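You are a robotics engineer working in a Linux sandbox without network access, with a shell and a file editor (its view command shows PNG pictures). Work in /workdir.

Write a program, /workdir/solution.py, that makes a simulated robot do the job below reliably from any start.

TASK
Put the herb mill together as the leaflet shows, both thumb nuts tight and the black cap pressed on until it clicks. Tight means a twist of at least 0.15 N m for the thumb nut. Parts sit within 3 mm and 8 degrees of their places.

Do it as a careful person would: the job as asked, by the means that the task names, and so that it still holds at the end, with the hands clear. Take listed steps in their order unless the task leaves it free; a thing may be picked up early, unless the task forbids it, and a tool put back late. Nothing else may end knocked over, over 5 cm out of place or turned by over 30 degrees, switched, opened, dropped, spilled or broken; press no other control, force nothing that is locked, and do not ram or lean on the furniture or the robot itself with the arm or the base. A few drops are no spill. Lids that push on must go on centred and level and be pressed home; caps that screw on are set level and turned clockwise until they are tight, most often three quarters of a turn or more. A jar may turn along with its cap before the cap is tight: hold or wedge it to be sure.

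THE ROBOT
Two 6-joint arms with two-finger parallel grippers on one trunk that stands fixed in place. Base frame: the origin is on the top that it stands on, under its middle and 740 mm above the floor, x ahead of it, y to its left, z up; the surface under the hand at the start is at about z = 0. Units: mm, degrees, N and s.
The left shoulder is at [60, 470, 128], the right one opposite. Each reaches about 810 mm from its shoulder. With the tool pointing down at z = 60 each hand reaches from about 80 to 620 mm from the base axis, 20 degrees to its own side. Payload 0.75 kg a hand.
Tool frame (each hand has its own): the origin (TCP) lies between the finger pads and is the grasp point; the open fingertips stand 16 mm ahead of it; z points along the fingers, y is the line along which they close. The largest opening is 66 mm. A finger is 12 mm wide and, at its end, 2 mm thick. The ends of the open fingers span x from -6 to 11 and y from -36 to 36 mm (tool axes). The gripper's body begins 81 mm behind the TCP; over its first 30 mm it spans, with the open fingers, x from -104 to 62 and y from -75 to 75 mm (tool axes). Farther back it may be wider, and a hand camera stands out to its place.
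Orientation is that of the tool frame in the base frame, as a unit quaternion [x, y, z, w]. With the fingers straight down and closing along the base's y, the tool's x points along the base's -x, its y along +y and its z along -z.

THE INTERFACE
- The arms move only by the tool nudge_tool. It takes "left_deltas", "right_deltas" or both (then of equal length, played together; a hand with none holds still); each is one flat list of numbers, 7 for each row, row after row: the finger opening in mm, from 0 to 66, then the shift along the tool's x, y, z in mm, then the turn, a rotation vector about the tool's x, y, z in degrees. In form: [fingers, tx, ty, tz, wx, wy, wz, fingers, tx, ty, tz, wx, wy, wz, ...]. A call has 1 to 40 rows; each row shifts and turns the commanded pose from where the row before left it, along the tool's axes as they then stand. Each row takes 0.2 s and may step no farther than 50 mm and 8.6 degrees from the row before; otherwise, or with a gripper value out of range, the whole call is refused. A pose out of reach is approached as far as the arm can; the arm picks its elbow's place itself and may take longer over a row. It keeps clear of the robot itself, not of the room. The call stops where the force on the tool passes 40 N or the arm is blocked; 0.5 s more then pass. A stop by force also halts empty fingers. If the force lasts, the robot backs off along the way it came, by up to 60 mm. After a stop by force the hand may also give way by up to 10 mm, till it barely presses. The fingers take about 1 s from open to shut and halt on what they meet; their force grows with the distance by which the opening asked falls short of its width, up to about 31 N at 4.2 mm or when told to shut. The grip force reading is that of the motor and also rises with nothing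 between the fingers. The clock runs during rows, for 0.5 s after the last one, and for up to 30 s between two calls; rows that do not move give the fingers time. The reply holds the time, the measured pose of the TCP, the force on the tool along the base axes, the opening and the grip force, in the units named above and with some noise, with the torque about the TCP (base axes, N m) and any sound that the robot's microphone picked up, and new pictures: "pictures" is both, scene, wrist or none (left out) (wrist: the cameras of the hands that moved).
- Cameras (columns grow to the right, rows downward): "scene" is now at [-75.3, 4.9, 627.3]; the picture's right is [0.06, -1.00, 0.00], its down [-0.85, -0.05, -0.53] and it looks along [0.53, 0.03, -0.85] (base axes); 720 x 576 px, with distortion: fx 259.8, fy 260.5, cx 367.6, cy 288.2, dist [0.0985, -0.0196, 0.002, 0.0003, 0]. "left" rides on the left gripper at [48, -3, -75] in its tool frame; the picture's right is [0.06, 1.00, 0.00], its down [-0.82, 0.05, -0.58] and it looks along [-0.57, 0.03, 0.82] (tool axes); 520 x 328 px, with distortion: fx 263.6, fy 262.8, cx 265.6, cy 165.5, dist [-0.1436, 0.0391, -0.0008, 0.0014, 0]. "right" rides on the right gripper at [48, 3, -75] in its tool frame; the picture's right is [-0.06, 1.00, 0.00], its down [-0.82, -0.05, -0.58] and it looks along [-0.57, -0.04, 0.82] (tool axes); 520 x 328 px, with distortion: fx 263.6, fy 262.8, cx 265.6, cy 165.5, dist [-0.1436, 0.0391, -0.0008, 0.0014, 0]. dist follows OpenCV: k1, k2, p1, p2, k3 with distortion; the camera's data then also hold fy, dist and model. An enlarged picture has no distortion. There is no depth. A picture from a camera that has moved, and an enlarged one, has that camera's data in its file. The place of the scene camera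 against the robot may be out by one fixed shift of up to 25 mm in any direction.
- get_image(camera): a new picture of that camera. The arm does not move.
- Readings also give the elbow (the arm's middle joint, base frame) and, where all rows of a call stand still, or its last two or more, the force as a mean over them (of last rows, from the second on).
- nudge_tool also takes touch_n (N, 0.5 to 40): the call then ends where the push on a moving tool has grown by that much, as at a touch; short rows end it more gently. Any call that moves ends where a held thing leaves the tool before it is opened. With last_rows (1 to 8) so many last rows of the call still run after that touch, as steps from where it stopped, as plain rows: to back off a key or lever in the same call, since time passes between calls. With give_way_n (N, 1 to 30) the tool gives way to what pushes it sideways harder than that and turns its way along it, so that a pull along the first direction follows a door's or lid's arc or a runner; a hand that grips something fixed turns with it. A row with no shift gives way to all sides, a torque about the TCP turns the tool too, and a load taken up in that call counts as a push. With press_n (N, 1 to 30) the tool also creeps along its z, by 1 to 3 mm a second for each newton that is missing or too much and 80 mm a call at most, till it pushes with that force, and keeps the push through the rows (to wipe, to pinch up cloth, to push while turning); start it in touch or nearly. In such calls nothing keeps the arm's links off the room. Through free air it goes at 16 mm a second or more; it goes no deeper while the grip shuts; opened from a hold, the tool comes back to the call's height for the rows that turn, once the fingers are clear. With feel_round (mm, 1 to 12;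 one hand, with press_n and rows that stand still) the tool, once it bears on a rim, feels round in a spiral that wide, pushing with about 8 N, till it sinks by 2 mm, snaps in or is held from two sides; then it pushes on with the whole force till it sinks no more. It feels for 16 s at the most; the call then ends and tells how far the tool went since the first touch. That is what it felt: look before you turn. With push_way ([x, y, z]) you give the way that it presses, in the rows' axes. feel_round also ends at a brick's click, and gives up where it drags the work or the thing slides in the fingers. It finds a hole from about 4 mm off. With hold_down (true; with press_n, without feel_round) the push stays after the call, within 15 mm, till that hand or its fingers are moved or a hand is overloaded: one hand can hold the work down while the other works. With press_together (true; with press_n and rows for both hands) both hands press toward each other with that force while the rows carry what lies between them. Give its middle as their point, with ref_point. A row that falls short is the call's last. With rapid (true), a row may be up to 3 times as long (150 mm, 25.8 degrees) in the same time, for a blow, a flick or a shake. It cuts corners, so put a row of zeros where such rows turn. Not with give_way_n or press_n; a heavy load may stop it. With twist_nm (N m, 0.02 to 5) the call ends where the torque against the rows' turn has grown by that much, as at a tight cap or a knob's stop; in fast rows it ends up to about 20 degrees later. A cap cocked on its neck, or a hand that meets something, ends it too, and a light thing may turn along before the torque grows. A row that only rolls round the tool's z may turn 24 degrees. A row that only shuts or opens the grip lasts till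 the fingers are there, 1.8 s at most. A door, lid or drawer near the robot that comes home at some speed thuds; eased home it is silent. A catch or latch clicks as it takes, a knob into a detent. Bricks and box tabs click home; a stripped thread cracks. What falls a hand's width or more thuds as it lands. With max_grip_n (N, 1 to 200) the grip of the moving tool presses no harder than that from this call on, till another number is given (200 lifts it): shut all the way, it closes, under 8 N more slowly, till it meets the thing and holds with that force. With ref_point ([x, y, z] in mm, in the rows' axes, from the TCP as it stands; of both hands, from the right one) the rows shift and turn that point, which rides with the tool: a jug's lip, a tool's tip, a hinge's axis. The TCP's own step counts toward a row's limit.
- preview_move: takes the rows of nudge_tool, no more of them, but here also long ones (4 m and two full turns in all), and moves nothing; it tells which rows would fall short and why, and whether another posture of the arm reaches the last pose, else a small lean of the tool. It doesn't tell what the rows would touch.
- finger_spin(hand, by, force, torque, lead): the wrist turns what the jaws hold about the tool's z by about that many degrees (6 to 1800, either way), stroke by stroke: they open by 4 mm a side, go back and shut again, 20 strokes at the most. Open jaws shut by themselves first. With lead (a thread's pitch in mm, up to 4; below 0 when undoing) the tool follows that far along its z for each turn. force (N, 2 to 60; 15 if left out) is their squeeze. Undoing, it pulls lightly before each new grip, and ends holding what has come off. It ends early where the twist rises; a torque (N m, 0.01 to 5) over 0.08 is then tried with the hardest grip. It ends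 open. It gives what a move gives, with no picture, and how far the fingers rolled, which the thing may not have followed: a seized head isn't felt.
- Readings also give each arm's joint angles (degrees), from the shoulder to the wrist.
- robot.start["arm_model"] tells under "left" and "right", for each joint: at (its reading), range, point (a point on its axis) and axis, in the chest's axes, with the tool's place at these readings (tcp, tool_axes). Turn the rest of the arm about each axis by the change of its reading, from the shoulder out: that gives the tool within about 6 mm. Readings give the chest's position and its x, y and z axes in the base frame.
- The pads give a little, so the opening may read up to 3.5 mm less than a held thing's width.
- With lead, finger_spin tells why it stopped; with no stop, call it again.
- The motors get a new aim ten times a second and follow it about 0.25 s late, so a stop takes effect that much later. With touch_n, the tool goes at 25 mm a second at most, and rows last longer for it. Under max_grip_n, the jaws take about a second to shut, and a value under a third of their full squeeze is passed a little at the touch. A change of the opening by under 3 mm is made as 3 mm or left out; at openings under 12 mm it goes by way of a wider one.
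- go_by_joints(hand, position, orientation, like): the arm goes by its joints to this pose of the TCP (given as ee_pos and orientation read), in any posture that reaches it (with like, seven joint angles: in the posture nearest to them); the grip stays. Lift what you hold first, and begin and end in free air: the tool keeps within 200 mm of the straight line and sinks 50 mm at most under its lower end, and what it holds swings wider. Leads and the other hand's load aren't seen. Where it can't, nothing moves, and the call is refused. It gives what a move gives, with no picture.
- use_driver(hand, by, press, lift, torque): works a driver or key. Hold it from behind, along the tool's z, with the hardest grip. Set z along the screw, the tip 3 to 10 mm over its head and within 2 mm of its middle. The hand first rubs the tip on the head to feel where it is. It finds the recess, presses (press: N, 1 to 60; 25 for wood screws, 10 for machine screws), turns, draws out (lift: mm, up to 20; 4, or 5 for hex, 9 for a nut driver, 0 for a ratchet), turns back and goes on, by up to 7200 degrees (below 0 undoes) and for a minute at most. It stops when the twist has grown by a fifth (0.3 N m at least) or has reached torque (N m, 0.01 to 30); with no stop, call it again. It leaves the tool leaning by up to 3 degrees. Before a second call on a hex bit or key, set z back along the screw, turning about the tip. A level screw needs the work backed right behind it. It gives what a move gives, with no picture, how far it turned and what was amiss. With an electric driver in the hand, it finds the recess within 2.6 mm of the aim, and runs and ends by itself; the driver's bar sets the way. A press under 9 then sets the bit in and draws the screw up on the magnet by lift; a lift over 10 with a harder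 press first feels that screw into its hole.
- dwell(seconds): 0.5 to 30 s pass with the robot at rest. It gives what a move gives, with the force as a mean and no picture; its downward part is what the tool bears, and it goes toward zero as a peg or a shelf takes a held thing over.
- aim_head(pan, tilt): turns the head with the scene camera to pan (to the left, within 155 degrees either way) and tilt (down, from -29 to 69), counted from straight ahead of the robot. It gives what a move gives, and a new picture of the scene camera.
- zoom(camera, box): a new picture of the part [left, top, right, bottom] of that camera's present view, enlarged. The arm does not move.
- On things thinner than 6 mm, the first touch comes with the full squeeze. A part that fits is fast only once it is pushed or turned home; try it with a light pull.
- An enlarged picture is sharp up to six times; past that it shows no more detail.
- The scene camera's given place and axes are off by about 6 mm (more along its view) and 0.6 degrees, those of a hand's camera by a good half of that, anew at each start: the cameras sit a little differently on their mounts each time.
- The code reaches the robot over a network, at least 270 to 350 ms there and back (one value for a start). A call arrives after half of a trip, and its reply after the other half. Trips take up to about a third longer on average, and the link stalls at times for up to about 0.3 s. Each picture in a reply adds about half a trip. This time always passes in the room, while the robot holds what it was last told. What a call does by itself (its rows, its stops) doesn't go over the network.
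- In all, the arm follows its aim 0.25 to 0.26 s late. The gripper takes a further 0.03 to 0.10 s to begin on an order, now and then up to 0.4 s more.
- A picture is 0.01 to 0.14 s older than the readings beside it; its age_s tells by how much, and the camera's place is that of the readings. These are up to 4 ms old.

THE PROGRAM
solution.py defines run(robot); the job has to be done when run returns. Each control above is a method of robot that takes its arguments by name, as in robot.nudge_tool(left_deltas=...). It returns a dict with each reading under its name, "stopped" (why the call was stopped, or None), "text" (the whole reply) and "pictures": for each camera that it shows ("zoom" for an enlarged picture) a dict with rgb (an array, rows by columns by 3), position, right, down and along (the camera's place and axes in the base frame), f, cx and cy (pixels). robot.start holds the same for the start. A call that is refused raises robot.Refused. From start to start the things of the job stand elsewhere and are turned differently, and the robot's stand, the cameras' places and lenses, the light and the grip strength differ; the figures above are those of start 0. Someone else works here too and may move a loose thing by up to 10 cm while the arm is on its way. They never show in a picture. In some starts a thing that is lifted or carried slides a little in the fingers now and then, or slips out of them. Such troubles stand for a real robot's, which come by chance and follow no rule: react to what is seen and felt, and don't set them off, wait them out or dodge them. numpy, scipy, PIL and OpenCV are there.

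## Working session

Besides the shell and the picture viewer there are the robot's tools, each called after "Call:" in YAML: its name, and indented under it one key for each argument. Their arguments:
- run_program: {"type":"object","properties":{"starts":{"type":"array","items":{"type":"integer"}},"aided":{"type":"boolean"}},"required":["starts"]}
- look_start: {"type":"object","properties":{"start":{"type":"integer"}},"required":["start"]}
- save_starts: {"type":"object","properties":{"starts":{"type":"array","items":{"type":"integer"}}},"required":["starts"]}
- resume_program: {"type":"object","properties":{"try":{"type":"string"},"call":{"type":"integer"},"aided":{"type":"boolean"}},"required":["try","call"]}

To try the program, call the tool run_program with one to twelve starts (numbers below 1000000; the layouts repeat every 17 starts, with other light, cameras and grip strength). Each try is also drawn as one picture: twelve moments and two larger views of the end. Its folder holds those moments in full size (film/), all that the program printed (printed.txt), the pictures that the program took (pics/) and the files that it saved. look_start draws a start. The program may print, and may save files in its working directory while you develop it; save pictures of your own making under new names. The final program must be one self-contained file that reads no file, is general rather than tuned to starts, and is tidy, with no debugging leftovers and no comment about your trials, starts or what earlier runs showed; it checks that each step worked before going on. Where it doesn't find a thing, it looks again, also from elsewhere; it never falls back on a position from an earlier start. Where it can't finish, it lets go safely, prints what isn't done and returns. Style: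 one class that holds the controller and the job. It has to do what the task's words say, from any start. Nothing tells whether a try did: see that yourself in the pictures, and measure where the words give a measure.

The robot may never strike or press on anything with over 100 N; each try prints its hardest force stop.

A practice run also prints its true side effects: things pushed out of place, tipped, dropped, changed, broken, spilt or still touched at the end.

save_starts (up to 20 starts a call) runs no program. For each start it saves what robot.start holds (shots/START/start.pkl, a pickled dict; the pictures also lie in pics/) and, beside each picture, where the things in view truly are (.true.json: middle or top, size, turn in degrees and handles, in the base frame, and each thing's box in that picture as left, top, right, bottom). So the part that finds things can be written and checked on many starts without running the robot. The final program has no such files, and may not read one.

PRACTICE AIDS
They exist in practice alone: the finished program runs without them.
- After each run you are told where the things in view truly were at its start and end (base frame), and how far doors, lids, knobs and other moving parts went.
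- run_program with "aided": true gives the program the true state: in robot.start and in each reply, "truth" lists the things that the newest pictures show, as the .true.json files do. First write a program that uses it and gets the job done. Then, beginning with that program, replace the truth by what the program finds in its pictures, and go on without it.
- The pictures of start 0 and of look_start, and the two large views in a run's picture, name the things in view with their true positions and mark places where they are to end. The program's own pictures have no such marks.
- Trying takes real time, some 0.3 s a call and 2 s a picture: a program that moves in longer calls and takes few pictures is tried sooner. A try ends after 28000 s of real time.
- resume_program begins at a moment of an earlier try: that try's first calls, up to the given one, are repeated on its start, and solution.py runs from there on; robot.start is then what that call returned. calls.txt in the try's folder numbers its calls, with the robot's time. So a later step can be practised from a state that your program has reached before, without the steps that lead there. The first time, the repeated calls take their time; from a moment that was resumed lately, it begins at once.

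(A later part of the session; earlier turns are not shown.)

```bash
cd /workdir/dev; cat src/50_controller.py
```

```text
PARKED = np.array([20.0, -20.0, 70.0, 0.0, 100.0, 0.0])
SIDE_LIMIT = 590.0      # no part of an arm goes farther than this to the side of the base


class Trouble(Exception):
    """A step did not go as it should."""


class MillAssembler:
    """Controls both arms and their cameras, and assembles the mill with them."""

    def __init__(self, robot):
        self.robot = robot
        self.state = robot.start
        self.base = HOME            # the robot's base
        self.head_error = HOME      # takes the head camera's read pose to its true one
        self.things = {}            # name: Record(kind, pose) of all that stands on the table or the mill
        self.fitted = []            # the names of the parts that are in their places
        self.arms = [self.new_arm(side) for side in SIDES]

    # ---------------------------------------------------------- readings

    def new_arm(self, side):
        read = self.read_pose(side)
        return Record(
            side=side, q=joints_for(side, read), aim=read, adrift=True, opening=66.0, held=None,
            mount=inverse(read) @ make_view(self.state["pictures"][side]).pose,
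            errors=np.zeros(15), sightings=[], finger_fit=None, local=HOME,
            friction=np.array([[0, -0.2, -0.2, -0.7, -1.0, 0], np.zeros(6), [0.25, 0.45, 0.45, 0.15, 0.15, 0.25]]).T,
            doubt=np.tile(np.diag([0.1, 0.3, 0.12]) ** 2, (6, 1, 1)))

    def read_pose(self, side):
        return frame(self.state[side + "_ee_pos"], Rotation.from_quat(self.state[side + "_orientation"]).as_matrix())

    def call(self, control, **arguments):
        reply = getattr(self.robot, control)(**arguments)
        if "left_ee_pos" in reply:
            self.state = reply
            for arm in self.arms:
                arm.q = joints_for(arm.side, self.read_pose(arm.side))
        return reply

    def width(self, arm):
        return self.state[arm.side + "_gripper_width"]

    def tool(self, arm, q=None, errors=None):
        """Where the tool truly is at the given or the present joint readings."""
        errors = arm.errors if errors is None else errors
        reading = chain(arm.side, (arm.q if q is None else q) + errors[3:9]).pose
        return arm.local @ frame(errors[:3]) @ self.base @ reading

    def joints(self, arm, pose):
        """The joint readings at which the tool truly has the pose."""
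        return joints_for(arm.side, inverse(arm.local @ frame(arm.errors[:3]) @ self.base) @ pose) - arm.errors[3:9]

    def camera_mount(self, arm, errors=None):
        return shifted(arm.mount, (arm.errors if errors is None else errors)[9:])

    def other(self, arm):
        return self.arms[arm is self.arms[0]]

    # ------------------------------------------------------------ moving

    def lag_terms(self, arm, q, ways):
        """What each joint's lag behind its aim depends on: its load, a constant, and its way of turning."""
        load = gravity(arm.side, q)
        return np.c_[load, np.ones(6), ways * [1, 0.3 + 0.14 * abs(load[1]), 1, 1, 1, 1]]

    def lag(self, arm, q, ways):
        return np.sum(self.lag_terms(arm, q, ways) * arm.friction, 1)

    def learn_lag(self, arm, before, ways, runs):
        """Update each joint's sag and friction from where it came to rest."""
        terms = self.lag_terms(arm, arm.q, ways)
        surprise = joints_for(arm.side, arm.aim) - arm.q - self.lag(arm, arm.q, ways)
        for j in np.flatnonzero(ways):
            moved = runs[j] > 0.6 or (arm.q[j] - before[j]) * ways[j] > 0.08
            if moved or surprise[j] * ways[j] > 0:
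                doubt = arm.doubt[j] + np.diag([0, 0.05 + min(runs[j], 20) * 0.01, 0.02]) ** 2
                gain = doubt @ terms[j] / (terms[j] @ doubt @ terms[j] + 0.1 ** 2)
                arm.friction[j] += gain * (surprise[j] + (0 if moved else 0.05 * ways[j]))
                arm.doubt[j] = doubt - np.outer(gain, terms[j] @ doubt)

    def play(self, arm, aims, still=1, **options):
        """Send the arm through the aims (joint angles). Returns why it stopped, if it did."""
        rows = []
        for aim in aims:
            pose = chain(arm.side, aim).pose
            step, arm.aim = inverse(arm.aim) @ pose, pose
            shift, swing = step[:3, 3], rotvec(step)
            count = int(max(norm(shift) / 45, norm(swing) / 8.2)) + 1
            rows += [[arm.opening, *(shift @ turn(swing * k / count) / count), *(swing / count)] for k in range(count)]
        rows += [[arm.opening, 0, 0, 0, 0, 0, 0]] * still
        for first in range(0, len(rows), 40):
            stopped = self.nudge(arm, np.ravel(rows[first:first + 40]), **options)
            if stopped:
                return stopped
        return None

    def nudge(self, arm, rows, **options):
        """Play rows of the robot's own kind. Returns why it stopped, if it did."""
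        reply = self.call("nudge_tool", **{arm.side + "_deltas": rows.tolist()}, **options)
        stopped = reply["stopped"] or ("out of reach" if "out of reach" in reply["text"] else None)
        if stopped:
            arm.aim, arm.adrift = self.read_pose(arm.side), True
            arm.doubt[:, 1, 1] += 1.0
            if "left the tool" in stopped and arm.held:
                name, arm.held = arm.held.name, None
                raise Trouble(f"the {name} slipped out of the fingers")
        return stopped

    def follow(self, arm, path, push=None, free=True, still=1):
        """Follow a path of joint readings, aiming ahead of each joint by its sag and friction.

        push is a downward force to be exerted at the end; free means that nothing is touched.
        """
        before, last, ways, runs, aims = arm.q, arm.q, np.zeros(6), np.zeros(6), []
        for q in path:
            moving = np.abs(q - last) > 0.04
            new_ways = np.where(moving, np.sign(q - last), ways)
            runs = runs * (new_ways == ways) + np.abs(q - last) * moving
            ways, last = new_ways, np.where(moving, q, last)
            aims.append(q + self.lag(arm, q, ways))
        if len(path) > 1:
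            first = path[min(2, len(path) - 1)] - before
            aims.insert(0, before + self.lag(arm, before, 0.7 * np.sign(first) * (np.abs(first) > 0.1)))
        if push is not None:
            aims.append(aims[-1] + self.give(arm, UP * -push))
        stopped = self.play(arm, aims, still)
        if stopped:
            raise Trouble(f"the {arm.side} arm was stopped: {stopped}")
        if free and push is None:
            self.learn_lag(arm, before, ways, runs)

    def give(self, arm, force):
        """How far each joint's aim must lie ahead for the fingertips to exert the force."""
        torque = jacobian(arm.side, arm.q, UP * 12)[:3].T @ np.degrees(force) / 1000
        return np.degrees(torque / STIFFNESS)

    def line(self, arm, start, end, step=8.0):
        """The joint readings along a straight line between two poses of the tool."""
        change = difference(end, start)
        count = int(max(norm(change[:3]) / step, norm(change[3:]) / 5)) + 1
        return [self.joints(arm, shifted(start, change * k / count)) for k in range(1, count + 1)]

    def slide(self, arm, pose, step=8.0, **options):
        self.follow(arm, self.line(arm, self.tool(arm), pose, step), **options)

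    def settle(self, arm, pose, point=(0, 0, 0), within=0.3, height=1.5):
        """Bring a point of the tool to where the pose has it; the last bit is done with three joints."""
        for _ in range(7):
            miss = carry(pose, point) - carry(self.tool(arm), point)
            swing = norm(difference(pose, self.tool(arm))[3:])
            if norm(miss[:2]) < within and abs(miss[2]) < height and swing < 1.5:
                break
            if norm(miss[:2]) > 2.5 or abs(miss[2]) > 5 or swing > 1.5:
                self.follow(arm, [self.joints(arm, pose)])
            else:
                self.follow(arm, [arm.q + self.fine_step(arm, miss, point, abs(miss[2]) > 0.6 * height)])

    def fine_step(self, arm, shift, point, with_shoulder=True):
        """A small shift of a point of the tool, made by the wrist and, for the height, the shoulder."""
        used = [1, 3, 4] if with_shoulder else [3, 4]
        slopes = (self.base[:3, :3] @ jacobian(arm.side, arm.q + arm.errors[3:9], point)[:3])[:len(used), used]
        step = np.zeros(6)
        step[used] = np.linalg.solve(slopes.T @ slopes + 0.05 * np.eye(len(used)), slopes.T @ shift[:len(used)])
        return step

    def set_fingers(self, arm, opening, **options):
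        arm.opening = float(opening)
        self.play(arm, [], still=2, **options)

    def take_up_aim(self, arm):
        """Give the arm an absolute aim, so that the steps that follow start from a known one."""
        aim = arm.q + self.lag(arm, arm.q, np.zeros(6))
        pose = chain(arm.side, aim).pose
        try:
            self.call("go_by_joints", hand=arm.side, position=pose[:3, 3].tolist(),
                      orientation=Rotation.from_matrix(pose[:3, :3]).as_quat().tolist(),
                      like=np.insert(aim, 2, 0).tolist())
            arm.aim, arm.adrift = pose, False
        except self.robot.Refused:
            arm.adrift = True

    # ---------------------------------------------------- keeping clear

    def surroundings(self, without=()):
        """Points on all that the hands must keep clear of."""
        clouds = [carry(thing.pose, CLOUDS[thing.kind]) for name, thing in self.things.items() if name not in without]
        cloud = np.concatenate(clouds + [carry(self.base, TRUNK)]).astype(np.float32)
        return Record(cloud=cloud, tree=cKDTree(cloud))

    def clearance(self, arm, q, room, opening=None):
        """The least distance from the arm at these readings to its surroundings and the table.

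        With an opening given, the hand counts as empty and open so wide; else it counts as it is.
        """
        if not within_limits(q):
            return -99.0
        pose, links = self.tool(arm, q), chain(arm.side, q + arm.errors[3:9])
        hull = hand_hull(round(max(self.width(arm), arm.opening) if opening is None else opening))
        corners = carry(pose, hull.corners)
        forearm = links.points[2] + np.linspace(0, 1, 6)[:, None] * (links.points[4] - links.points[2])
        gaps = [hull_gap(hull, pose, room.cloud), norm(forearm[:, :2]).min() - 85, corners[:, 2].min(),
                SIDE_LIMIT - np.abs(carry(inverse(self.base), corners)[:, 1]).max(),
                SIDE_LIMIT - 65 - np.abs(forearm[:, 1]).max()]
        if arm.held and opening is None:
            gaps.append(self.load_gap(arm.held.kind, pose @ arm.held.pose, room))
        return min(gaps)

    @staticmethod
    def load_gap(kind, pose, room, table=True):
        points = carry(pose, CLOUDS[kind][::max(1, len(CLOUDS[kind]) // 250)])
        return min(room.tree.query(points, distance_upper_bound=30)[0].min(), points[:, 2].min() if table else 30, 30)

    def swing(self, arm, start, end, step):
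        """Evenly spaced readings between two postures, about the step (mm) apart at the tool."""
        reach = norm(jacobian(arm.side, (start + end) / 2)[:3] @ (end - start))
        count = int(max(reach / step, norm((end - start)[[0, 3, 4, 5]]) / (0.25 * step))) + 1
        return [start + (end - start) * k / count for k in range(1, count + 1)]

    def route(self, arm, goal, margin):
        """The shortest clear way to a posture, over raised or drawn-in postures at its two ends."""
        room = self.surroundings()
        ends = [Record(q=q, at=self.tool(arm, q)[:3, 3], gap=self.clearance(arm, q, room)) for q in (arm.q, goal)]
        checked = {}

        def clear(a, b):
            key = (a.tobytes(), b.tobytes())
            if key not in checked:
                checked[key] = all(self.clearance(arm, q, room) > min(
                    margin, *[end.gap - 1.5 + 0.12 * norm(self.tool(arm, q)[:3, 3] - end.at) for end in ends])
                    for q in self.swing(arm, a, b, 14)[::-1])
            return checked[key]

        def stops(q):
            lifted = [self.joints(arm, raised(self.tool(arm, q), h)) for h in (30, 60, 100, 140, 190)]
            drawn = [p + share * (np.r_[p[0], PARKED[1:5], p[5]] - p)
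                     for p in (q, lifted[1]) for share in (0.25, 0.5, 1)]
            return [q] + [p for p in lifted + drawn + [PARKED] if within_limits(p)]

        ways = sorted(([arm.q, a, b, goal] for a, b in product(stops(arm.q), stops(goal))),
                      key=lambda way: norm(np.diff(way, axis=0) * [1, 1, 1, 0.4, 0.4, 0.3]).sum())
        for start, a, b, end in ways:
            if clear(start, a) and clear(b, end) and clear(a, b):
                return [(p, q) for p, q in ((start, a), (a, b), (b, end)) if p is not q]
        raise Trouble(f"no clear way for the {arm.side} arm")

    def travel(self, arm, goal, margin=18.0):
        """Go to a pose of the tool, or a posture, round whatever is in the way."""
        arm.local = HOME
        goal = self.joints(arm, goal) if goal.ndim == 2 else goal
        if np.abs(goal - arm.q).max() < 0.5:
            return
        if arm.adrift and self.clearance(arm, arm.q, self.surroundings()) > 15:
            self.take_up_aim(arm)
        path = []
        for start, end in self.route(arm, goal, margin):
            path += self.swing(arm, start, end, 20 if arm.held else 28)
            path.append(path[-1])
        self.follow(arm, path, still=0)

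    def park(self, arm):
        if np.abs(arm.q - PARKED).max() > 4:
            self.travel(arm, PARKED.copy())

    # ----------------------------------------------------------- looking

    def look(self, arm, points=None, margin=8.0):
        """A picture from a hand's camera (the head's if arm is None), enlarged round the points."""
        if points is None:
            return self.shoot(arm)
        lens = self.lenses[arm.side if arm else "scene"]
        points = carry(inverse(self.tool(arm) @ self.camera_mount(arm) if arm else self.head_error @ lens.pose), points)
        pixels = np.clip(project(lens, points), 0, lens.size)
        pad = margin * lens.f[0] / max(points[:, 2].mean(), 40)
        return self.shoot(arm, pixels.min(0) - pad, pixels.max(0) + pad)

    def shoot(self, arm, low=None, high=None):
        camera = arm.side if arm else "scene"
        if low is None:
            picture = self.call("get_image", camera=camera)["pictures"][camera]
        else:
            whole = self.lenses[camera].size
            size = whole * np.clip(np.max((high - low) / whole), 1 / 6, 1)
            corner = np.clip((low + high - size) / 2, 0, whole - size)
            picture = self.call("zoom", camera=camera, box=np.r_[corner, corner + size].tolist())["pictures"]["zoom"]
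        view = make_view(picture)
        if arm:
            view.pose = self.tool(arm) @ self.camera_mount(arm)
            view.screens = [(finger_solid(self.width(arm)), self.tool(arm))]
        else:
            view.pose = self.head_error @ view.pose
        return view

    def panorama(self, arm, points, columns, rows):
        """Overlapping enlargements that together show the points."""
        lens = self.lenses[arm.side if arm else "scene"]
        camera = self.tool(arm) @ self.camera_mount(arm) if arm else self.head_error @ lens.pose
        pixels = np.clip(project(lens, carry(inverse(camera), points)), 0, lens.size)
        low, step = pixels.min(0), np.ptp(pixels, axis=0) / [columns, rows]
        return [self.shoot(arm, low + step * (np.array(index) - 0.04), low + step * (np.array(index) + 1.04))
                for index in np.ndindex(columns, rows)]

    def in_the_way(self, view, place, without=()):
        """The solids that may hide something at the place from this view."""
        eye, found = view.pose[:3, 3], list(view.screens)
        for name, thing in self.things.items():
            cloud = CLOUDS[thing.kind]
            middle = carry(thing.pose, cloud.mean(0))
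            share = np.clip((middle - eye) @ (place - eye) / norm(place - eye) ** 2, 0, 1)
            if name not in without and norm(eye + share * (place - eye) - middle) < norm(np.ptp(cloud, axis=0)) / 2 + 60:
                found.append((SHAPES[thing.kind], thing.pose))
        return found

    def vantages(self, arm, point, distance, leans=(0, 20, 40), margin=15.0):
        """Clear postures from which the hand's camera sees the point at this distance, above the fingers."""
        room = self.surroundings()
        ahead = arm.mount[:3, 3] * [1, 0, 1] + distance * np.array([-0.33, 0, 0.94])
        outward = heading(point - carry(self.base, SHOULDER * [1, SIDES[arm.side], 1]))
        for aside, lean in product((0, 30, -30, 60, -60, 100, -100, 140, -140), leans):
            axes = pointing(outward + aside, lean)
            q = self.joints(arm, frame(point - axes @ ahead, axes))
            if self.clearance(arm, q, room) > margin:
                yield q

    # ------------------------------------------------------- calibration

    def find_mill(self):
        """Find the mill with the head's camera, and make it the origin."""
        self.call("aim_head", pan=0, tilt=60)
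        for arm in self.arms:
            self.take_up_aim(arm)
            self.follow(arm, self.swing(arm, arm.q, PARKED, 28))
        view = self.look(None)
        self.lenses = {name: make_view(picture) for name, picture in self.robot.start["pictures"].items()}
        self.lenses["scene"] = view
        shifts, trials = grid(60, 3), []
        for x, y, yaw in product((200, 320, 440), (-120, 0, 120), (-12, 0, 12)):
            scores = sweep(view, view.pose, SHAPES["mill"], upright([x, y, 0], yaw), shifts, 1, count=150)
            trials.append((scores.max(), upright([x, y, 0] + shifts[scores.argmax()], yaw)))
        for _, pose in sorted(trials, key=lambda trial: -trial[0])[:4]:
            close = self.look(None, carry(pose, CLOUDS["mill"]), 25)
            found = resect(close, inverse(pose) @ close.pose, SHAPES["mill"], 25)
            if found.quality > 0.45:
                self.head_error = found.pose @ inverse(close.pose)
                mill = inverse(self.head_error)
                self.base = inverse(upright(mill[:3, 3] * [1, 1, 0], heading(mill[:3, 0])))
                self.things["mill"] = Record(kind="mill", pose=HOME)
                return
        raise Trouble("the mill was not found")

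    def calibrate(self, arm):
        """Learn the errors of the arm's readings from views of its fingers and of the mill."""
        postures = list(self.vantages(arm, UP * 65, 235, (0, 15, 30, 45), 25))
        postures = [q for q in postures if self.tool(arm, q)[2, 3] > 165 and abs(q[5]) < 100]
        done = [min(postures, key=lambda q: norm(q[3:] - [0, 70, 0]))]
        self.travel(arm, done[0], 25)
        self.measure_mount(arm)
        while len(arm.sightings) < 6 and len(done) < 11:
            first = len(arm.sightings) < 2
            self.sight_mill(arm, self.look(arm, CLOUDS["mill"], 45 if first else 15), 55 if first else 15)
            if len(arm.sightings) < 6:
                done.append(max(postures, key=lambda q: min(norm(q - p) for p in done)))
                self.travel(arm, done[-1], 25)
        if len(arm.sightings) < 4:
            raise Trouble(f"the {arm.side} hand's camera does not see the mill well enough")

    def measure_mount(self, arm):
        """Find how the camera sits on the hand from the fingers at two openings."""
        shots = []
        for opening in (20, 66):
            self.set_fingers(arm, opening)
            shape = finger_solid(self.width(arm))
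            shots.append((self.look(arm, carry(self.tool(arm), finger_solid(66).points), 10), shape))
        trials = [np.r_[shift + [0, 0, depth], 0, 0, 0] for shift in grid(6, 1.5) for depth in (-8, -4, 0, 4, 8)]
        shifts = -np.array(trials)[:, :3]
        scores = sum(sweep(view, arm.mount, shape, HOME, shifts, 4) for view, shape in shots)
        start = trials[scores.argmax()]
        result = fit(lambda x: [(view, shifted(arm.mount, start + x), shape, HOME, ()) for view, shape in shots],
                     [4, 4, 4, 0.4, 0.4, 1], (10, 8, 6, 5, 4, 3, 2, 1.5))
        arm.errors[9:] = start + result.x
        arm.finger_fit = (start + result.x, result.covariance + np.diag([0.4, 0.2, 0.4, 0.1, 0.1, 0.1]) ** 2)
        return result

    def sight_mill(self, arm, view, reach):
        """Locate the camera from the mill in the view, and refit the arm's errors to all such sightings."""
        others = view.screens + [(SHAPES[t.kind], t.pose) for name, t in self.things.items()
                                 if name != "mill" and norm(t.pose[:2, 3]) < 70]
        found = resect(view, view.pose, SHAPES["mill"], reach, others)
        if found.quality > 0.45:
            noise = found.covariance + np.diag([0.4, 0.4, 0.4, 0.1, 0.1, 0.1]) ** 2
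            arm.sightings.append((arm.q, found.pose, np.linalg.cholesky(np.linalg.inv(noise)).T))
            self.refit(arm)
        return found

    def refit(self, arm):
        arm.local = HOME
        mount, noise = arm.finger_fit
        trust = np.linalg.cholesky(np.linalg.inv(noise)).T

        def misses(errors):
            seen = [weight @ difference(pose, self.tool(arm, q, errors) @ self.camera_mount(arm, errors))
                    for q, pose, weight in arm.sightings]
            seen = [miss / (1 + (norm(miss) / 8) ** 2) ** 0.25 for miss in seen]
            return np.concatenate([*seen, errors[:9] / [15, 15, 2, 1.5, 1, 1, 2, 2, 2], trust @ (errors[9:] - mount)])

        arm.errors = least_squares(misses, arm.errors, max_nfev=20).x
```

```bash
cd /workdir/dev; cat src/60_finding.py src/70_handling.py
```

```text
    # ------------------------------------------------------ finding parts

    def survey(self):
        """Find the leaflet and the loose parts with the head's camera."""
        for arm in self.arms:
            self.park(arm)
        if "leaflet" not in self.things:
            self.find_leaflet()
        corners = [(x, y * side, z) for x, y in ((-50, 340), (170, 520), (640, 520)) for side in (1, -1) for z in (0, 70)]
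        tiles = self.panorama(None, carry(self.base, corners), 3, 2)
        fine = mosaic(tiles, 1000)
        for name in self.loose():
            if not self.recognise(fine, name, 4):
                del self.things[name]
        self.search(mosaic(tiles, 450), fine, self.base[:2, 3] + [-40, -520], self.base[:2, 3] + [620, 520])

    def find_leaflet(self):
        close = self.look(None, block(100, 380, -330, 380, 0, 270).reshape(-1, 3), 0)
        stances = [upright([0, 0, 0], yaw) for yaw in range(-24, 25, 4)]
        found = max((refine(close, "leaflet", pose, [], (15, 15, 1, 0.2, 0.2, 5), (14, 10, 7, 5, 3, 2)) for pose in
                     candidates(mosaic([close], 200), "leaflet", np.array([170, -180]), np.array([400, 220]), stances, 6)),
                    key=lambda trial: trial.quality)
        if found.quality < 0.6:
            raise Trouble("the leaflet's stand was not found, so the hands cannot keep clear of it")
        self.things["leaflet"] = found

    def loose(self):
        return [name for name in self.things if name in KIND and name not in self.fitted]

    def missing(self):
        held = [arm.held.name for arm in self.arms if arm.held]
        return [name for name in KIND if name not in self.things and name not in held]

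    def recognise(self, view, name, reach):
        """Whether a thing shows at about its known place; the place is updated."""
        thing = self.things[name]
        others = self.in_the_way(view, thing.pose[:3, 3], [name])
        found = refine(view, thing.kind, polish(view, thing.kind, thing.pose, reach, 3, others).pose, others,
                       reaches=(3, 2, 2, 1.5))
        if found.share > 0.4 and found.quality > LIKENESS[thing.kind] - 0.05:
            thing.pose = found.pose
        return found.share < 0.4 or found.quality > LIKENESS[thing.kind] - 0.05

    def search(self, coarse, fine, low, high):
        """Look for all that is missing on the table between two corners, in two scales of one picture."""
        cover(coarse, carry(self.base, TRUNK[TRUNK[:, 2] < 170]), 12)
        for shape, pose in fine.screens:
            cover(coarse, carry(pose, surface(shape, 2)), 2)
        for thing in self.things.values():
            cover(coarse, carry(thing.pose, CLOUDS[thing.kind]), SPACING[thing.kind])
        for name in self.missing():
            kind, room, rough = KIND[name], self.surroundings(), []
            stances = [upright([0, 0, 0], yaw) for yaw in range(0, PERIOD.get(kind, 1), 12)]
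            for pose in candidates(coarse, kind, low, high, stances, 16):
                pose = self.grounded(pose, fine.pose[:3, 3])
                rough.append(polish(fine, kind, pose, 6, 8, self.in_the_way(fine, pose[:3, 3])))
            found = [refine(fine, kind, trial.pose, self.in_the_way(fine, trial.pose[:3, 3]), reaches=(3, 2, 2, 1.5))
                     for trial in sorted(rough, key=lambda trial: -trial.score)[:5]]
            found = [trial for trial in found if trial.share > 0.45 and trial.quality > LIKENESS[kind]
                     and np.mean(room.tree.query(carry(trial.pose, CLOUDS[kind]))[0] < 3) < 0.12]
            if found:
                self.things[name] = max(found, key=lambda trial: trial.quality + 0.2 * trial.share)
                cover(coarse, carry(self.things[name].pose, CLOUDS[kind]), SPACING[kind])

    @staticmethod
    def grounded(pose, eye):
        """The pose, moved toward the eye up onto the mill's foot if it stands there."""
        higher = frame((eye - pose[:3, 3]) * FLOOR / eye[2]) @ pose
        return higher if -78 < higher[0, 3] < 56 and abs(higher[1, 3]) < 56 else pose

    def search_by_hand(self, arm, point, reach):
        """Look for all that is missing round a point of the table, with a hand's camera."""
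        def blind(q):
            eye = (self.tool(arm, q) @ arm.mount)[:3, 3]
            spots = point + grid(reach, reach / 4) + UP * 8
            return np.mean(hidden(SHAPES["mill"], eye, spots) | hidden(SHAPES["leaflet"], *(
                carry(inverse(self.things["leaflet"].pose), p) for p in (eye, spots)))) + 0.03 * strain(q)

        postures = [q for q in self.vantages(arm, point, 300, (-30, -15, 0, 15, 30), 25) if self.tool(arm, q)[2, 3] > 150]
        if postures:
            self.set_fingers(arm, 66)
            self.travel(arm, min(postures, key=blind))
            view = self.look(arm, point + grid(reach, reach), 15)
            self.search(mosaic([view], 190), view, point[:2] - reach, point[:2] + reach)

    def find_all(self):
        """Look for the missing parts: behind the mill first, then all over the table."""
        spots = [(100, 50), (100, -50), (0, 110), (0, -110)] + [
            self.base[:2, 3] + (x, y) for x in (380, 220, 530, 60) for y in (100, -100, 280, -280, 440, -440)]
        for spot in spots:
            if not self.missing():
                return
            arm = self.arms[int(spot[1] < 0)]
            self.park(self.other(arm))
            self.search_by_hand(arm, np.r_[spot, 0], 100)

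    # ----------------------------------------------------------- planning

    def station(self, arm, tools, opening):
        """The postures for a grip: the poses of the tool, and its way back from the first of them."""
        postures = []
        for pose in tools + [tools[0] @ frame(UP * -back) for back in (20, 45)]:
            postures.append(self.joints(arm, pose))
            if not within_limits(postures[-1]) or np.abs(postures[-1] - postures[0]).max() > 100:
                return None
        return Record(arm=arm, postures=postures, opening=opening, strain=max(map(strain, postures)), squeeze=None)

    def squeeze(self, station, room):
        """How cramped the hand is at a station; infinite where it would touch something."""
        if station.squeeze is None:
            station.squeeze = np.inf
            if all(self.clearance(station.arm, q, room, station.opening) > 0.5 for q in station.postures):
                hull = hand_hull(round(station.opening + 2))
                gap = min(hull_gap(hull, raised(self.tool(station.arm, q), 7), room.cloud) for q in station.postures)
                station.squeeze = 0.5 * max(0, 8 - gap)
        return station.squeeze

    def plan(self, name, start, seats, choices):
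        """The best hand, grasp and seat for moving a part from the start, or None.

        A seat has the part's pose there, the poses that it passes on its way in, and a cost.
        """
        room, stations, options = self.surroundings([name]), {}, []

        def station(arm, grasp, poses, tag):
            key = (arm.side, tag, grasp.opening, (np.round(poses[0] @ grasp.pose, 2) + 0.0).tobytes())
            if key not in stations:
                stations[key] = self.station(arm, [pose @ grasp.pose for pose in poses], grasp.opening)
            return stations[key]

        for arm, grasp in product(self.arms, choices):
            taking = station(arm, grasp, [start], "take")
            for seat in seats if taking else ():
                putting = station(arm, grasp, [seat.pose, *seat.passes], "put")
                if putting:
                    options.append(Record(arm=arm, grasp=grasp, seat=seat, stations=(taking, putting),
                                          cost=taking.strain + 2 * putting.strain + grasp.cost + seat.cost))
        best = Record(cost=1e3)
        for option in sorted(options, key=lambda option: option.cost):
            for place in option.stations:
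                option.cost += self.squeeze(place, room) if option.cost < best.cost else 0
            best = min(best, option, key=lambda option: option.cost)
        return best if best.cost < 1e3 else None

    def seats(self, name):
        """The poses that a part may have in its place, each with those that it passes on the way."""
        kind = KIND[name]
        height, gates = SEATS[kind]
        place = [0, {"first nut": STUD_Y, "second nut": -STUD_Y}.get(name, 0), height]
        swing = {"nut": STROKE / 2, "crank": 33}.get(kind, 0)
        yaws = {"hopper": (90, -90), "crank": (-90,)}.get(kind, range(0, 360, 15))
        return [Record(pose=upright(place, yaw), cost=0, passes=[upright(place[:2] + [self.over(name)], yaw)] + [
            upright(place, yaw + way * swing) for way in (1, -1) if swing]) for yaw in yaws]

    @staticmethod
    def over(name):
        """The height at which a part is brought over its place."""
        height, gates = SEATS[KIND[name]]
        return max(height + gates[0], SPINDLE_TOP * (name == "hopper")) + 14

    def free_spots(self, name):
        """Places on the table with room for a part, the handiest for both arms first."""
        room, radius = self.surroundings([name]), norm(CLOUDS[KIND[name]][:, :2]).max()
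        low = cKDTree(room.cloud[room.cloud[:, 2] < 130, :2])
        spots = carry(self.base, [(x, y, 0) for x in range(140, 501, 30) for y in range(-300, 301, 30)])
        gaps = low.query(spots[:, :2])[0] - radius
        reach = np.max([norm(spots - carry(self.base, SHOULDER * [1, sign, 0])) for sign in (1, -1)], 0)
        return [spots[k] for k in np.argsort(reach - 2 * np.minimum(gaps, 45)) if gaps[k] > 18]

    def plan_relay(self, name, seats, choices):
        """The best way to put a part down elsewhere, so that it can be taken to its place from there."""
        kind, found = KIND[name], []
        for spot in self.free_spots(name)[:40]:
            for yaw in range(0, PERIOD.get(kind, 1), 30):
                onward = self.plan(name, upright(spot, yaw), seats, choices)
                yaws = [yaw] if kind in PERIOD else range(0, 360, 30)
                stops = [Record(pose=upright(spot, y), passes=[], cost=onward.cost) for y in yaws] if onward else []
                found += filter(None, [stops and self.plan(name, self.things[name].pose, stops, grasps(kind))])
            if len(found) > 3:
                break
        if not found:
            raise Trouble(f"no hand can bring the {name} to its place")
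        return min(found, key=lambda plan: plan.cost)

    # ---------------------------------------------------- taking and putting

    def inspect(self, arm, name, reach):
        """Measure the pose of a part that stands before the hand."""
        thing = self.things[name]
        view = self.look(arm, carry(thing.pose, CLOUDS[thing.kind]), reach + 5)
        others = self.in_the_way(view, thing.pose[:3, 3], [name])
        found = refine(view, thing.kind, polish(view, thing.kind, thing.pose, reach, reach, others).pose, others,
                       (3, 3, 2, 0.6, 0.6, 3), (9, 7, 5, 4, 3, 2, 1.5))
        if found.quality < LIKENESS[thing.kind] - 0.2:
            del self.things[name]
            raise Trouble(f"the {name} is not where it was")
        thing.pose = found.pose

    def grasp(self, name, plan):
        """Close the fingers on a part with the planned hand and grasp."""
        arm, grasp, thing = plan.arm, plan.grasp, self.things[name]
        self.park(self.other(arm))
        self.set_fingers(arm, grasp.opening)
        self.travel(arm, thing.pose @ grasp.pose @ frame(UP * -45))
        self.inspect(arm, name, 14)
        self.slide(arm, thing.pose @ grasp.pose @ frame(UP * -18))
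        self.inspect(arm, name, 4)
        self.slide(arm, thing.pose @ grasp.pose, 4)
        self.settle(arm, thing.pose @ grasp.pose, UP * 12, 1.0, 1.0)
        self.set_fingers(arm, 0)
        if not -4.5 < self.width(arm) - grasp.width < 2:
            self.let_go(arm, grasp.opening)
            raise Trouble(f"the fingers missed the {name}")
        in_hand = inverse(self.tool(arm)) @ thing.pose
        in_hand[1, 3] -= carry(in_hand @ grasp.pose, UP * 12)[1]
        arm.held = Record(name=name, kind=thing.kind, pose=in_hand, grasp=grasp)
        del self.things[name]

    def lift(self, arm):
        self.slide(arm, raised(self.tool(arm), 25), 4, free=False)
        self.regard(arm)

    def load(self, arm):
        """The pose of the part in the hand."""
        return self.tool(arm) @ arm.held.pose

    def regard(self, arm):
        """Measure how the part lies in the fingers."""
        held, tool, pose = arm.held, self.tool(arm), self.load(arm)
        view = self.look(arm, carry(pose, CLOUDS[held.kind]), 7)
        grip = tool @ frame(UP * 12, turn([90, 0, 0]))
        others = view.screens + ([(self.assembly(), HOME)] if norm(pose[:2, 3]) < 110 else [])
        found = refine(view, held.kind, pose, others, (1.5, 1.5, 0.5, 0.5, 0.5, 1), (14, 9, 7, 5, 3, 2, 1.5), grip)
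        moved = refine(view, held.kind, polish(view, held.kind, pose, 5, 14, others, grip).pose, others,
                       (2, 2, 0.5, 1, 1, 4), (9, 7, 5, 3, 2, 1.5), grip)
        if moved.quality > found.quality + 0.04:
            found = moved
        if found.quality < LIKENESS[held.kind] - 0.25:
            raise Trouble(f"the {held.name} does not show in the fingers")
        held.pose = inverse(tool) @ found.pose

    def bring(self, arm, pose, step=4.0, **options):
        self.slide(arm, pose @ inverse(arm.held.pose), step, **options)

    def let_go(self, arm, opening):
        """Open the fingers and draw the hand back; what it held stays where it is."""
        if arm.held:
            self.things[arm.held.name] = Record(kind=arm.held.kind, pose=self.load(arm))
        arm.held = None
        self.set_fingers(arm, opening)
        self.slide(arm, self.tool(arm) @ frame(UP * -45), 5, free=False)

    def put_down(self, arm, pose):
        """Set the held part down on the table."""
        name = arm.held.name
        self.travel(arm, raised(pose, 25) @ inverse(arm.held.pose), 12)
        self.regard(arm)
        self.bring(arm, raised(pose, -3), 3, free=False)
        self.let_go(arm, arm.held.grasp.opening)
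        self.things[name].pose = frame((self.things[name].pose - pose)[:3, 3] * [1, 1, 0]) @ pose
        self.inspect(arm, name, 6)

    def fetch(self, name, seats, choices):
        """Take hold of a part so that it can go to one of the seats, passing it on by the table if need be."""
        for _ in range(4):
            plan = self.plan(name, self.things[name].pose, seats, choices)
            if plan:
                self.grasp(name, plan)
                return plan
            plan = self.plan_relay(name, seats, choices)
            self.grasp(name, plan)
            self.lift(plan.arm)
            self.put_down(plan.arm, plan.seat.pose)
        raise Trouble(f"no hand can bring the {name} to its place")

    # ------------------------------------------------------- at the mill

    def assembly(self):
        return merged([(SHAPES[self.things[name].kind], self.things[name].pose) for name in ["mill", *self.fitted]])

    def orient(self, arm):
        """Correct the arm's idea of its place from a picture of the mill."""
        points = [block(-54, 54, -76, 76, 67, 67).reshape(-1, 3), UP[None] * 175]
        solids = [(SHAPES[self.things[name].kind], self.things[name].pose) for name in self.loose()
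                  if norm(self.things[name].pose[:2, 3]) < 110]
        if arm.held:
            points.append(carry(self.load(arm), CLOUDS[arm.held.kind]))
            solids.append((SHAPES[arm.held.kind], self.load(arm)))
        view = self.look(arm, np.concatenate(points), 4)
        found = resect(view, view.pose, self.assembly(), 4, view.screens + solids, (2, 0.5))
        if found.quality > 0.5:
            arm.local = found.pose @ inverse(view.pose) @ arm.local
            view.pose, view.screens = found.pose, [(view.screens[0][0], self.tool(arm))]
        return view

    def height(self, arm, seat):
        """How far the held part is above the seat."""
        return self.load(arm)[2, 3] - seat[2, 3]

    def bear(self, arm, force, path=(), **options):
        """Have the robot press straight down with the force, while the arm follows the path."""
        aims = [q + joints_for(arm.side, arm.aim) - arm.q for q in path]
        self.play(arm, aims, 4, press_n=force, push_way=(-arm.aim[2, :3]).tolist(), **options)
        self.take_up_aim(arm)

    def wiggle(self, arm, seat, angle):
        """Turn the held part to and fro about its axis while it bears down, and end at the seat's heading."""
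        level = raised(seat, self.height(arm, seat))
        poses = [self.tool(arm)] + [level @ upright([0, 0, 0], way * angle) @ inverse(arm.held.pose)
                                    for way in (0, 1, 0, -1, 0)]
        self.bear(arm, 3, [q for a, b in zip(poses, poses[1:]) for q in self.line(arm, a, b, 1.5)])

    def line_up(self, arm, pose):
        """Hold the part just clear of where it is to enter, right over it."""
        self.bring(arm, pose, free=False)
        self.orient(arm)
        self.regard(arm)
        self.settle(arm, pose @ inverse(arm.held.pose), arm.held.pose[:3, 3], 0.6, 1.5)

    def enter(self, arm, seat, gate, tactics):
        """Lower the held part past the height above its seat at which it has to find a hole or a pin.

        Where it stays on the rim, the tactics are tried in turn: to feel round, or to wiggle by an angle.
        """
        for _ in range(4):
            self.line_up(arm, raised(seat, gate + 4))
            self.bring(arm, raised(seat, gate - 2.5), 2, push=3)
            for tactic in tactics:
                if self.height(arm, seat) < gate - 2.5:
                    return
                if tactic == "feel":
                    self.bear(arm, 4, feel_round=3)
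                else:
                    self.wiggle(arm, seat, tactic)
            if self.height(arm, seat) < gate - 2.5:
                return
        raise Trouble(f"the {arm.held.name} does not find its way onto the mill")

    def confirm(self, arm, name, seat):
        """Look at a part that was let go of, and count it as fitted if it sits in its place."""
        view, thing = self.orient(arm), self.things[name]
        others = view.screens + [(self.assembly(), HOME)]
        found = refine(view, thing.kind, seat, others, (0.6, 0.6, 3, 3, 3, 3), (12, 9, 7, 5, 4, 3, 2, 1.5))
        thing.pose = found.pose
        miss = difference(found.pose, seat)
        if found.quality < 0.5 or norm(miss[:3]) > 2 or norm(miss[3:]) > 5:
            raise Trouble(f"the {name} does not sit in its place")
        thing.pose = seat
        self.fitted.append(name)

    def carry_over(self, name, choices):
        """Take a part and hold it over its place."""
        plan = self.fetch(name, self.seats(name), choices)
        arm, seat = plan.arm, plan.seat.pose
        self.lift(arm)
        self.travel(arm, raised(seat, self.over(name) - seat[2, 3]) @ inverse(arm.held.pose), 12)
        self.orient(arm)
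        return arm, seat

    def set_on(self, name):
        """Bring a part over the mill and lower it onto its seat."""
        arm, seat = self.carry_over(name, grasps(KIND[name]))
        gates = SEATS[KIND[name]][1]
        for gate in gates:
            last = {"hopper": ("feel", 2.5), "crank": (15, 33)}.get(name) if gate == gates[-1] else None
            self.enter(arm, seat, gate, last or ("feel",))
        self.bring(arm, raised(seat, -1), 3, push=4)
        self.follow(arm, [arm.q], free=False)
        self.let_go(arm, arm.held.grasp.opening)
        self.confirm(arm, name, seat)
```

```bash
cd /workdir/dev; cat src/80_job.py debug.py x6.py x7.py build.py h.py mm.py
```

```text
    # ------------------------------------------------------ the thumb nuts

    def roll(self, arm, rows):
        """Play rows of finger opening, shift along the fingers and roll about them; gives the twist at the end."""
        aims = []
        for opening, shift, angle in rows:
            arm.opening, arm.aim = opening, arm.aim @ upright(UP * shift, angle)
            aims += [opening, 0, 0, shift, 0, 0, angle]
        self.nudge(arm, np.array(aims + [opening, 0, 0, 0, 0, 0, 0] * 2, float))
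        return self.state[arm.side + "_ft_torque"][2]

    def locate_nut(self, arm, name, seat):
        """Measure how high the nut is on its stud."""
        view, thing = self.orient(arm), self.things[name]
        others = view.screens + [(self.assembly(), HOME)]
        start = upright([*seat[:2, 3], thing.pose[2, 3]], heading(seat[:3, 0]))
        found = refine(view, "nut", start, others, (0.3, 0.3, 1.5, 2, 2, 0))
        if found.quality < 0.55 or slant(found.pose) > 6:
            del self.things[name]
            raise Trouble(f"the {name} does not sit level on its stud")
        thing.pose = raised(seat, found.pose[2, 3] - seat[2, 3])
        return thing.pose

    def start_thread(self, arm, seat):
        """Set the held nut on the middle of its stud and give it a first turn."""
        top = raised(seat, SEATS["nut"][1][0]) @ upright([0, 0, 0], STROKE / 2)
        for _ in range(6):
            self.line_up(arm, raised(top, 6))
            self.bring(arm, raised(top, -0.5), 1.5, push=3)
            if norm((self.load(arm) - top)[:2, 3]) < 1.3:
                self.roll(arm, [(0, 0, STROKE / 4)] * 4)
                self.things[arm.held.name], arm.held = Record(kind="nut", pose=top), None
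                return
        raise Trouble(f"the {arm.held.name} could not be set on its stud")

    def run_down(self, arm, name, seat, grasp):
        """Turn the nut in short strokes, with a light grip that slips once it is seated."""
        wide, light = grasp.width + 6, grasp.width - 2.0
        for batch in range(20):
            self.set_fingers(arm, wide)
            pose = raised(self.locate_nut(arm, name, seat), 2) @ upright([0, 0, 0], -STROKE / 2) @ grasp.pose
            self.settle(arm, pose, UP * 12, 1.5, 1.5)
            back, forth = [(wide, 0, 0)] + [(wide, 0, -STROKE / 2)] * 2, [(light, 0, 0)] + [(light, 0, STROKE / 2)] * 2
            if batch == 0:
                forth = [(0, 0, 0), (0, 4, 0), (0, 0, STROKE / 2), (0, 0, STROKE / 2), (0, -4, 0)]
            twist = self.roll(arm, (back + forth) * (2 if batch == 0 else 6))
            log('   twist',twist, self.width(arm), self.state[arm.side+'_finger_force'], (joints_for(arm.side,arm.aim)-arm.q)); self.tell(arm,'batch')
            if twist < -0.2 or twist > 0.2:
                return
        raise Trouble(f"the {name} does not run down its stud")

    def screw_on(self, name):
        arm, seat = self.carry_over(name, [grasp for grasp in grasps("nut") if slant(grasp.pose) > 179])
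        grasp = arm.held.grasp
        self.start_thread(arm, seat)
        self.run_down(arm, name, seat, grasp)
        return arm, seat
# ---- development only
import pickle, time, traceback, json, os
from PIL import Image
np.set_printoptions(precision=2, suppress=True, linewidth=200)
LOG = None
def log(*a):
    global LOG
    if LOG is None: LOG = open('log.txt', 'a')
    print(*a, file=LOG, flush=True)
def draw(view, items, scale=1):
    im = cv2.resize(view.rgb, None, fx=scale, fy=scale, interpolation=cv2.INTER_CUBIC)
    for k, (cam, s, T, others) in enumerate(items):
        i = outline(view, cam, s, T, others)
        for u, v in (project(view, carry(inverse(cam) @ T, s.points[i])) + .5) * scale - .5:
            im[int(round(v)), int(round(u))] = [(255, 0, 255), (0, 255, 255), (255, 255, 0)][k % 3]
    return im
class Debug(MillAssembler):
    n = 0; lastview = None
    def call(self, control, **k):
        r = super().call(control, **k); self.n += 1
        if 'truth' in r: self.state['truth'] = r['truth']
        odd = [l for l in r['text'].split('\n') if not l.startswith(('clock', 'left_', 'right_', 'chest', 'head pan', 'left joints', 'right joints'))]
        if control not in ('zoom', 'get_image', 'aim_head') and odd: log('  #%d' % self.n, control, ' | '.join(odd)[:400])
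        return r
    def look(self, *a, **k):
        v = super().look(*a, **k); v.n = self.n; return v
    def show(self, tag, view, items):
        Image.fromarray(draw(view, items)).save(f'o{view.n:04d}_{tag}.jpg', quality=88)
    def keep(self, name, **k):
        pickle.dump(k, open(name + '.pkl', 'wb'))
def slim(v):
    return {k: x for k, x in vars(v).items() if k not in ('tone', 'maps', 'screens', 'depth')}
def fat(d):
    v = Record(**d); v.tone = np.log(cv2.GaussianBlur(v.rgb.astype(np.float32), (0, 0), 0.9) + 25); v.maps = {}; v.screens = []; v.depth = None; return v
KINDS = {'mill box': 'box', 'burr spindle': 'spindle', 'burr ring': 'ring', 'mill hopper': 'hopper', 'hopper lid': 'lid', 'setting collar': 'collar',
         'crank handle': 'crank', 'thumb nut': 'nut', 'spindle cap': 'cap', 'spindle rest': 'rest', 'leaflet': 'leaflet'}
def mill_xy(base):
    p = inverse(base)[:2, 3]
    return np.array(min([(350, 30), (350, 80), (300, 30), (300, 80), (200, 80), (200, 30), (250, 30), (250, 80)], key=lambda c: norm(p - c)), float)
def true_things(truth, base):
    out = {}; c = mill_xy(base)
    for t in (truth['things'] if isinstance(truth, dict) else truth):
        kind = KINDS.get(t['name'])
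        if not kind: continue
        yaw = t['yaw'] + {'box': 90, 'leaflet': 90}.get(kind, 0)
        pose = upright([t['centre'][0] - c[0], t['centre'][1] - c[1], t['foot_top_z'][0]], yaw)
        if kind == 'crank': pose = pose @ frame([-29.5, 0, 0])
        name = {'nut': 'first nut', 'rest': 'spindle rest'}.get(kind, kind); name = name if name not in out else {'nut': 'second nut'}.get(kind, kind + '2')
        out[name] = Record(kind=kind, pose=pose, tilt=t.get('tilt'))
    return out
def brief(T): return '%s t%.1f y%.1f' % (np.array2string(T[:3, 3], precision=1), slant(T), heading(T[:3, 0]))
import sys
_refine, _resect, M = refine, resect, [None]
def _tag(): return sys._getframe(2).f_code.co_name
def refine(view, kind, pose, others, *a, **k):
    f = _refine(view, kind, pose, others, *a, **k); tag = _tag(); m = M[0]
    if m and hasattr(view, 'n') and tag not in ('search', 'recognise', 'find_leaflet') and tag[0] != '<':
        m.show(tag, view, [(view.pose, SHAPES[kind], f.pose, others)])
        T = true_things(m.state.get('truth') or [], m.base); T = [t for t in T.values() if t.kind == kind]
        t = min(T, key=lambda t: norm(t.pose[:3, 3] - f.pose[:3, 3])) if T else None
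        log(' #%d' % m.n, tag, kind, 'q %.2f/%.2f' % (f.quality, f.share), brief(f.pose), '| true %s t%s y%.0f' % (t.pose[:3, 3].round(), t.tilt, heading(t.pose[:3, 0])) if t else '')
    return f
def resect(view, camera, shape, reach, others=(), *a, **k):
    f = _resect(view, camera, shape, reach, others, *a, **k); tag = _tag(); m = M[0]
    if m and tag == 'orient':
        m.show(tag, view, [(f.pose, shape, HOME, others)]); log(' #%d' % m.n, tag, 'q %.2f' % f.quality, difference(f.pose, view.pose))
    return f
def _truth(self, *names):
    T = true_things(self.state.get('truth') or [], self.base)
    log('   truth', {k: '%s yaw %.0f tilt %s' % (t.pose[:3, 3], heading(t.pose[:3, 0]), t.tilt) for k, t in T.items() if k in names})
def _state(self, arm, tag=''):
    s = self.state; p = arm.side + '_'; f = lambda a: np.array2string(np.asarray(a, float), precision=1)
    log(' #%d' % self.n, tag, 't%.0f' % s['clock'], brief(self.load(arm)) if arm.held else 'tool ' + f(self.tool(arm)[:3, 3]), 'F', f(s[p + 'contact_force']), 'Mz %.2f' % s[p + 'ft_torque'][2], 'w', self.width(arm), 'lag', f(joints_for(arm.side, arm.aim) - arm.q))
    self.save(str(self.n), True)
def _save(self, tag, quiet=False):
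    d = {k: v for k, v in vars(self).items() if k not in ('robot', 'state', 'lenses', 'nudge')}; d['lenses'] = {k: Record(f=v.f, c=v.c, size=v.size, dist=v.dist, pose=v.pose) for k, v in self.lenses.items()}
    os.makedirs('st', exist_ok=True); pickle.dump(d, open('st/%s.pkl' % tag, 'wb'))
    if not quiet: log('=== checkpoint', tag, 'call', self.n, 'clock', self.state['clock'], 'cpu %.0f' % time.process_time())
def restore(cls, robot, path):
    m = cls.__new__(cls); vars(m).update(pickle.load(open('/workdir/runs/' + path + '.pkl', 'rb'))); m.robot = robot; m.state = robot.start; M[0] = m; return m
Debug.truth, Debug.tell, Debug.save = _truth, _state, _save
def _traced(name):
    def f(self, arm, *a, **k):
        r = getattr(MillAssembler, name)(self, arm, *a, **k)
        if hasattr(self, 'lenses'): self.tell(arm, name)
        return r
    setattr(Debug, name, f)
for _n in ('bring', 'settle', 'bear', 'let_go'): _traced(_n)
def _grasp(self, name, plan):
    log('PLAN', name, plan.arm.side, 'cost %.1f' % plan.cost, 'lean %.0f' % (180 - slant(plan.grasp.pose)), 'to', plan.seat.pose[:3, 3].round(), [s.postures[0].round() for s in plan.stations])
    MillAssembler.grasp(self, name, plan)
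Debug.grasp = _grasp
def _init(self, robot): MillAssembler.__init__(self, robot); M[0] = self
Debug.__init__ = _init
def prepare(robot):
    m = Debug(robot); m.find_mill(); m.survey(); log('missing', m.missing(), {k: round(float(t.quality), 2) for k, t in m.things.items() if k != 'mill'})
    for arm in m.arms: m.calibrate(arm); log(arm.side, arm.errors); m.park(arm)
    m.find_all(); log('missing', m.missing()); m.save('ready'); return m
def run(robot):
    try:
        m=prepare(robot)
        for name in ('spindle','ring','hopper'):
            m.set_on(name); m.save(name)
    except Exception: log(traceback.format_exc()); print('EXC')
def run(robot):
    m=restore(Debug,robot,'024_start3/st/hopper'); m.things['hopper'].pose[2,3]=76
    try:
        arm,seat=m.screw_on('second nut')
        m.roll(arm,[(29,0,0),(29,0,-20),(0,0,0)])
        for k in range(8):
            t=m.roll(arm,[(0,0,0.7)]); log('   twist',t,joints_for(arm.side,arm.aim)-arm.q,arm.q[5]); 
            if abs(t)>.45: break
        m.let_go(arm,30); m.confirm(arm,'second nut',seat); m.save('nut')
        for name in ('lid','collar','crank'): m.set_on(name); m.save(name)
    except Exception: log(traceback.format_exc()); print('EXC')
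import glob,sys
src=''.join(open(f).read() for f in sorted(glob.glob('/workdir/dev/src/*.py')))
open('/workdir/dev/mill.py','w').write(src)
if len(sys.argv)>1 and sys.argv[1]=='final': open('/workdir/solution.py','w').write(src)
elif len(sys.argv)>1: open('/workdir/solution.py','w').write(src+'\n'+open('/workdir/dev/debug.py').read()+'\n'+open(f'/workdir/dev/{sys.argv[1]}.py').read())
# offline helper: from h import *
import sys; sys.path.insert(0,'/workdir/dev')
exec(open('/workdir/dev/mill.py').read()); exec(open('/workdir/dev/debug.py').read())
from mont import mont
def load(p): return pickle.load(open('/workdir/runs/'+p if p.endswith('.pkl') else '/workdir/runs/'+p+'/data.pkl','rb'))
import glob
class Fake:
    Refused=Exception
def offline(layout):
    """a controller with true things, no robot"""
    D=load(glob.glob('/workdir/runs/01[89]_start%d'%layout)[0].split('/')[-1]); r=Fake(); r.start=pickle.load(open('/workdir/shots/%d/start.pkl'%layout,'rb'))
    m=MillAssembler(r); m.base=frame(np.r_[-mill_xy(D['base']),0]); m.things=dict(mill=Record(kind='mill',pose=HOME),**true_things(D['truth0'],D['base']))
    m.things.setdefault('spindle rest',Record(kind='rest',pose=frame([70,-160,0]))); m.things.setdefault('leaflet',Record(kind='leaflet',pose=frame([287,0,0])))
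    for a in m.arms: a.q=PARKED.copy()
    return m
import sys,glob,numpy as np
from PIL import Image
from mont import mont
F=[]
for a in sys.argv[3:]:
    run,pat=a.split(':')
    for n in pat.split(','): F+=sorted(glob.glob('/workdir/runs/%s/o%04d_*.jpg'%(run,int(n))))[-1:] if n.isdigit() else sorted(glob.glob('/workdir/runs/%s/%s'%(run,n)))
mont([np.array(Image.open(f).convert('RGB')) for f in F],'/workdir/m.png',int(sys.argv[1]),int(sys.argv[2]),[f.split('/')[-1] for f in F])
```

```bash
cd /workdir/dev; ls ../runs/031_start3 ../runs/031_start3/film | head -60; python3 mm.py 2 700 031_start3:170,177,183,184
```

```text
../runs/031_start3:
calls.txt
film
film.png
log.txt
o0157_inspect.jpg
o0159_inspect.jpg
o0165_regard.jpg
o0167_orient.jpg
o0169_orient.jpg
o0170_regard.jpg
o0177_orient.jpg
o0178_regard.jpg
o0183_orient.jpg
o0184_regard.jpg
pics
printed.txt
solution.py
st

../runs/031_start3/film:
00_314s.png
01_314s.png
02_331s.png
03_331s.png
04_331s.png
05_349s.png
06_349s.png
07_369s.png
08_369s.png
09_369s.png
10_375s.png
11_375s.png
```

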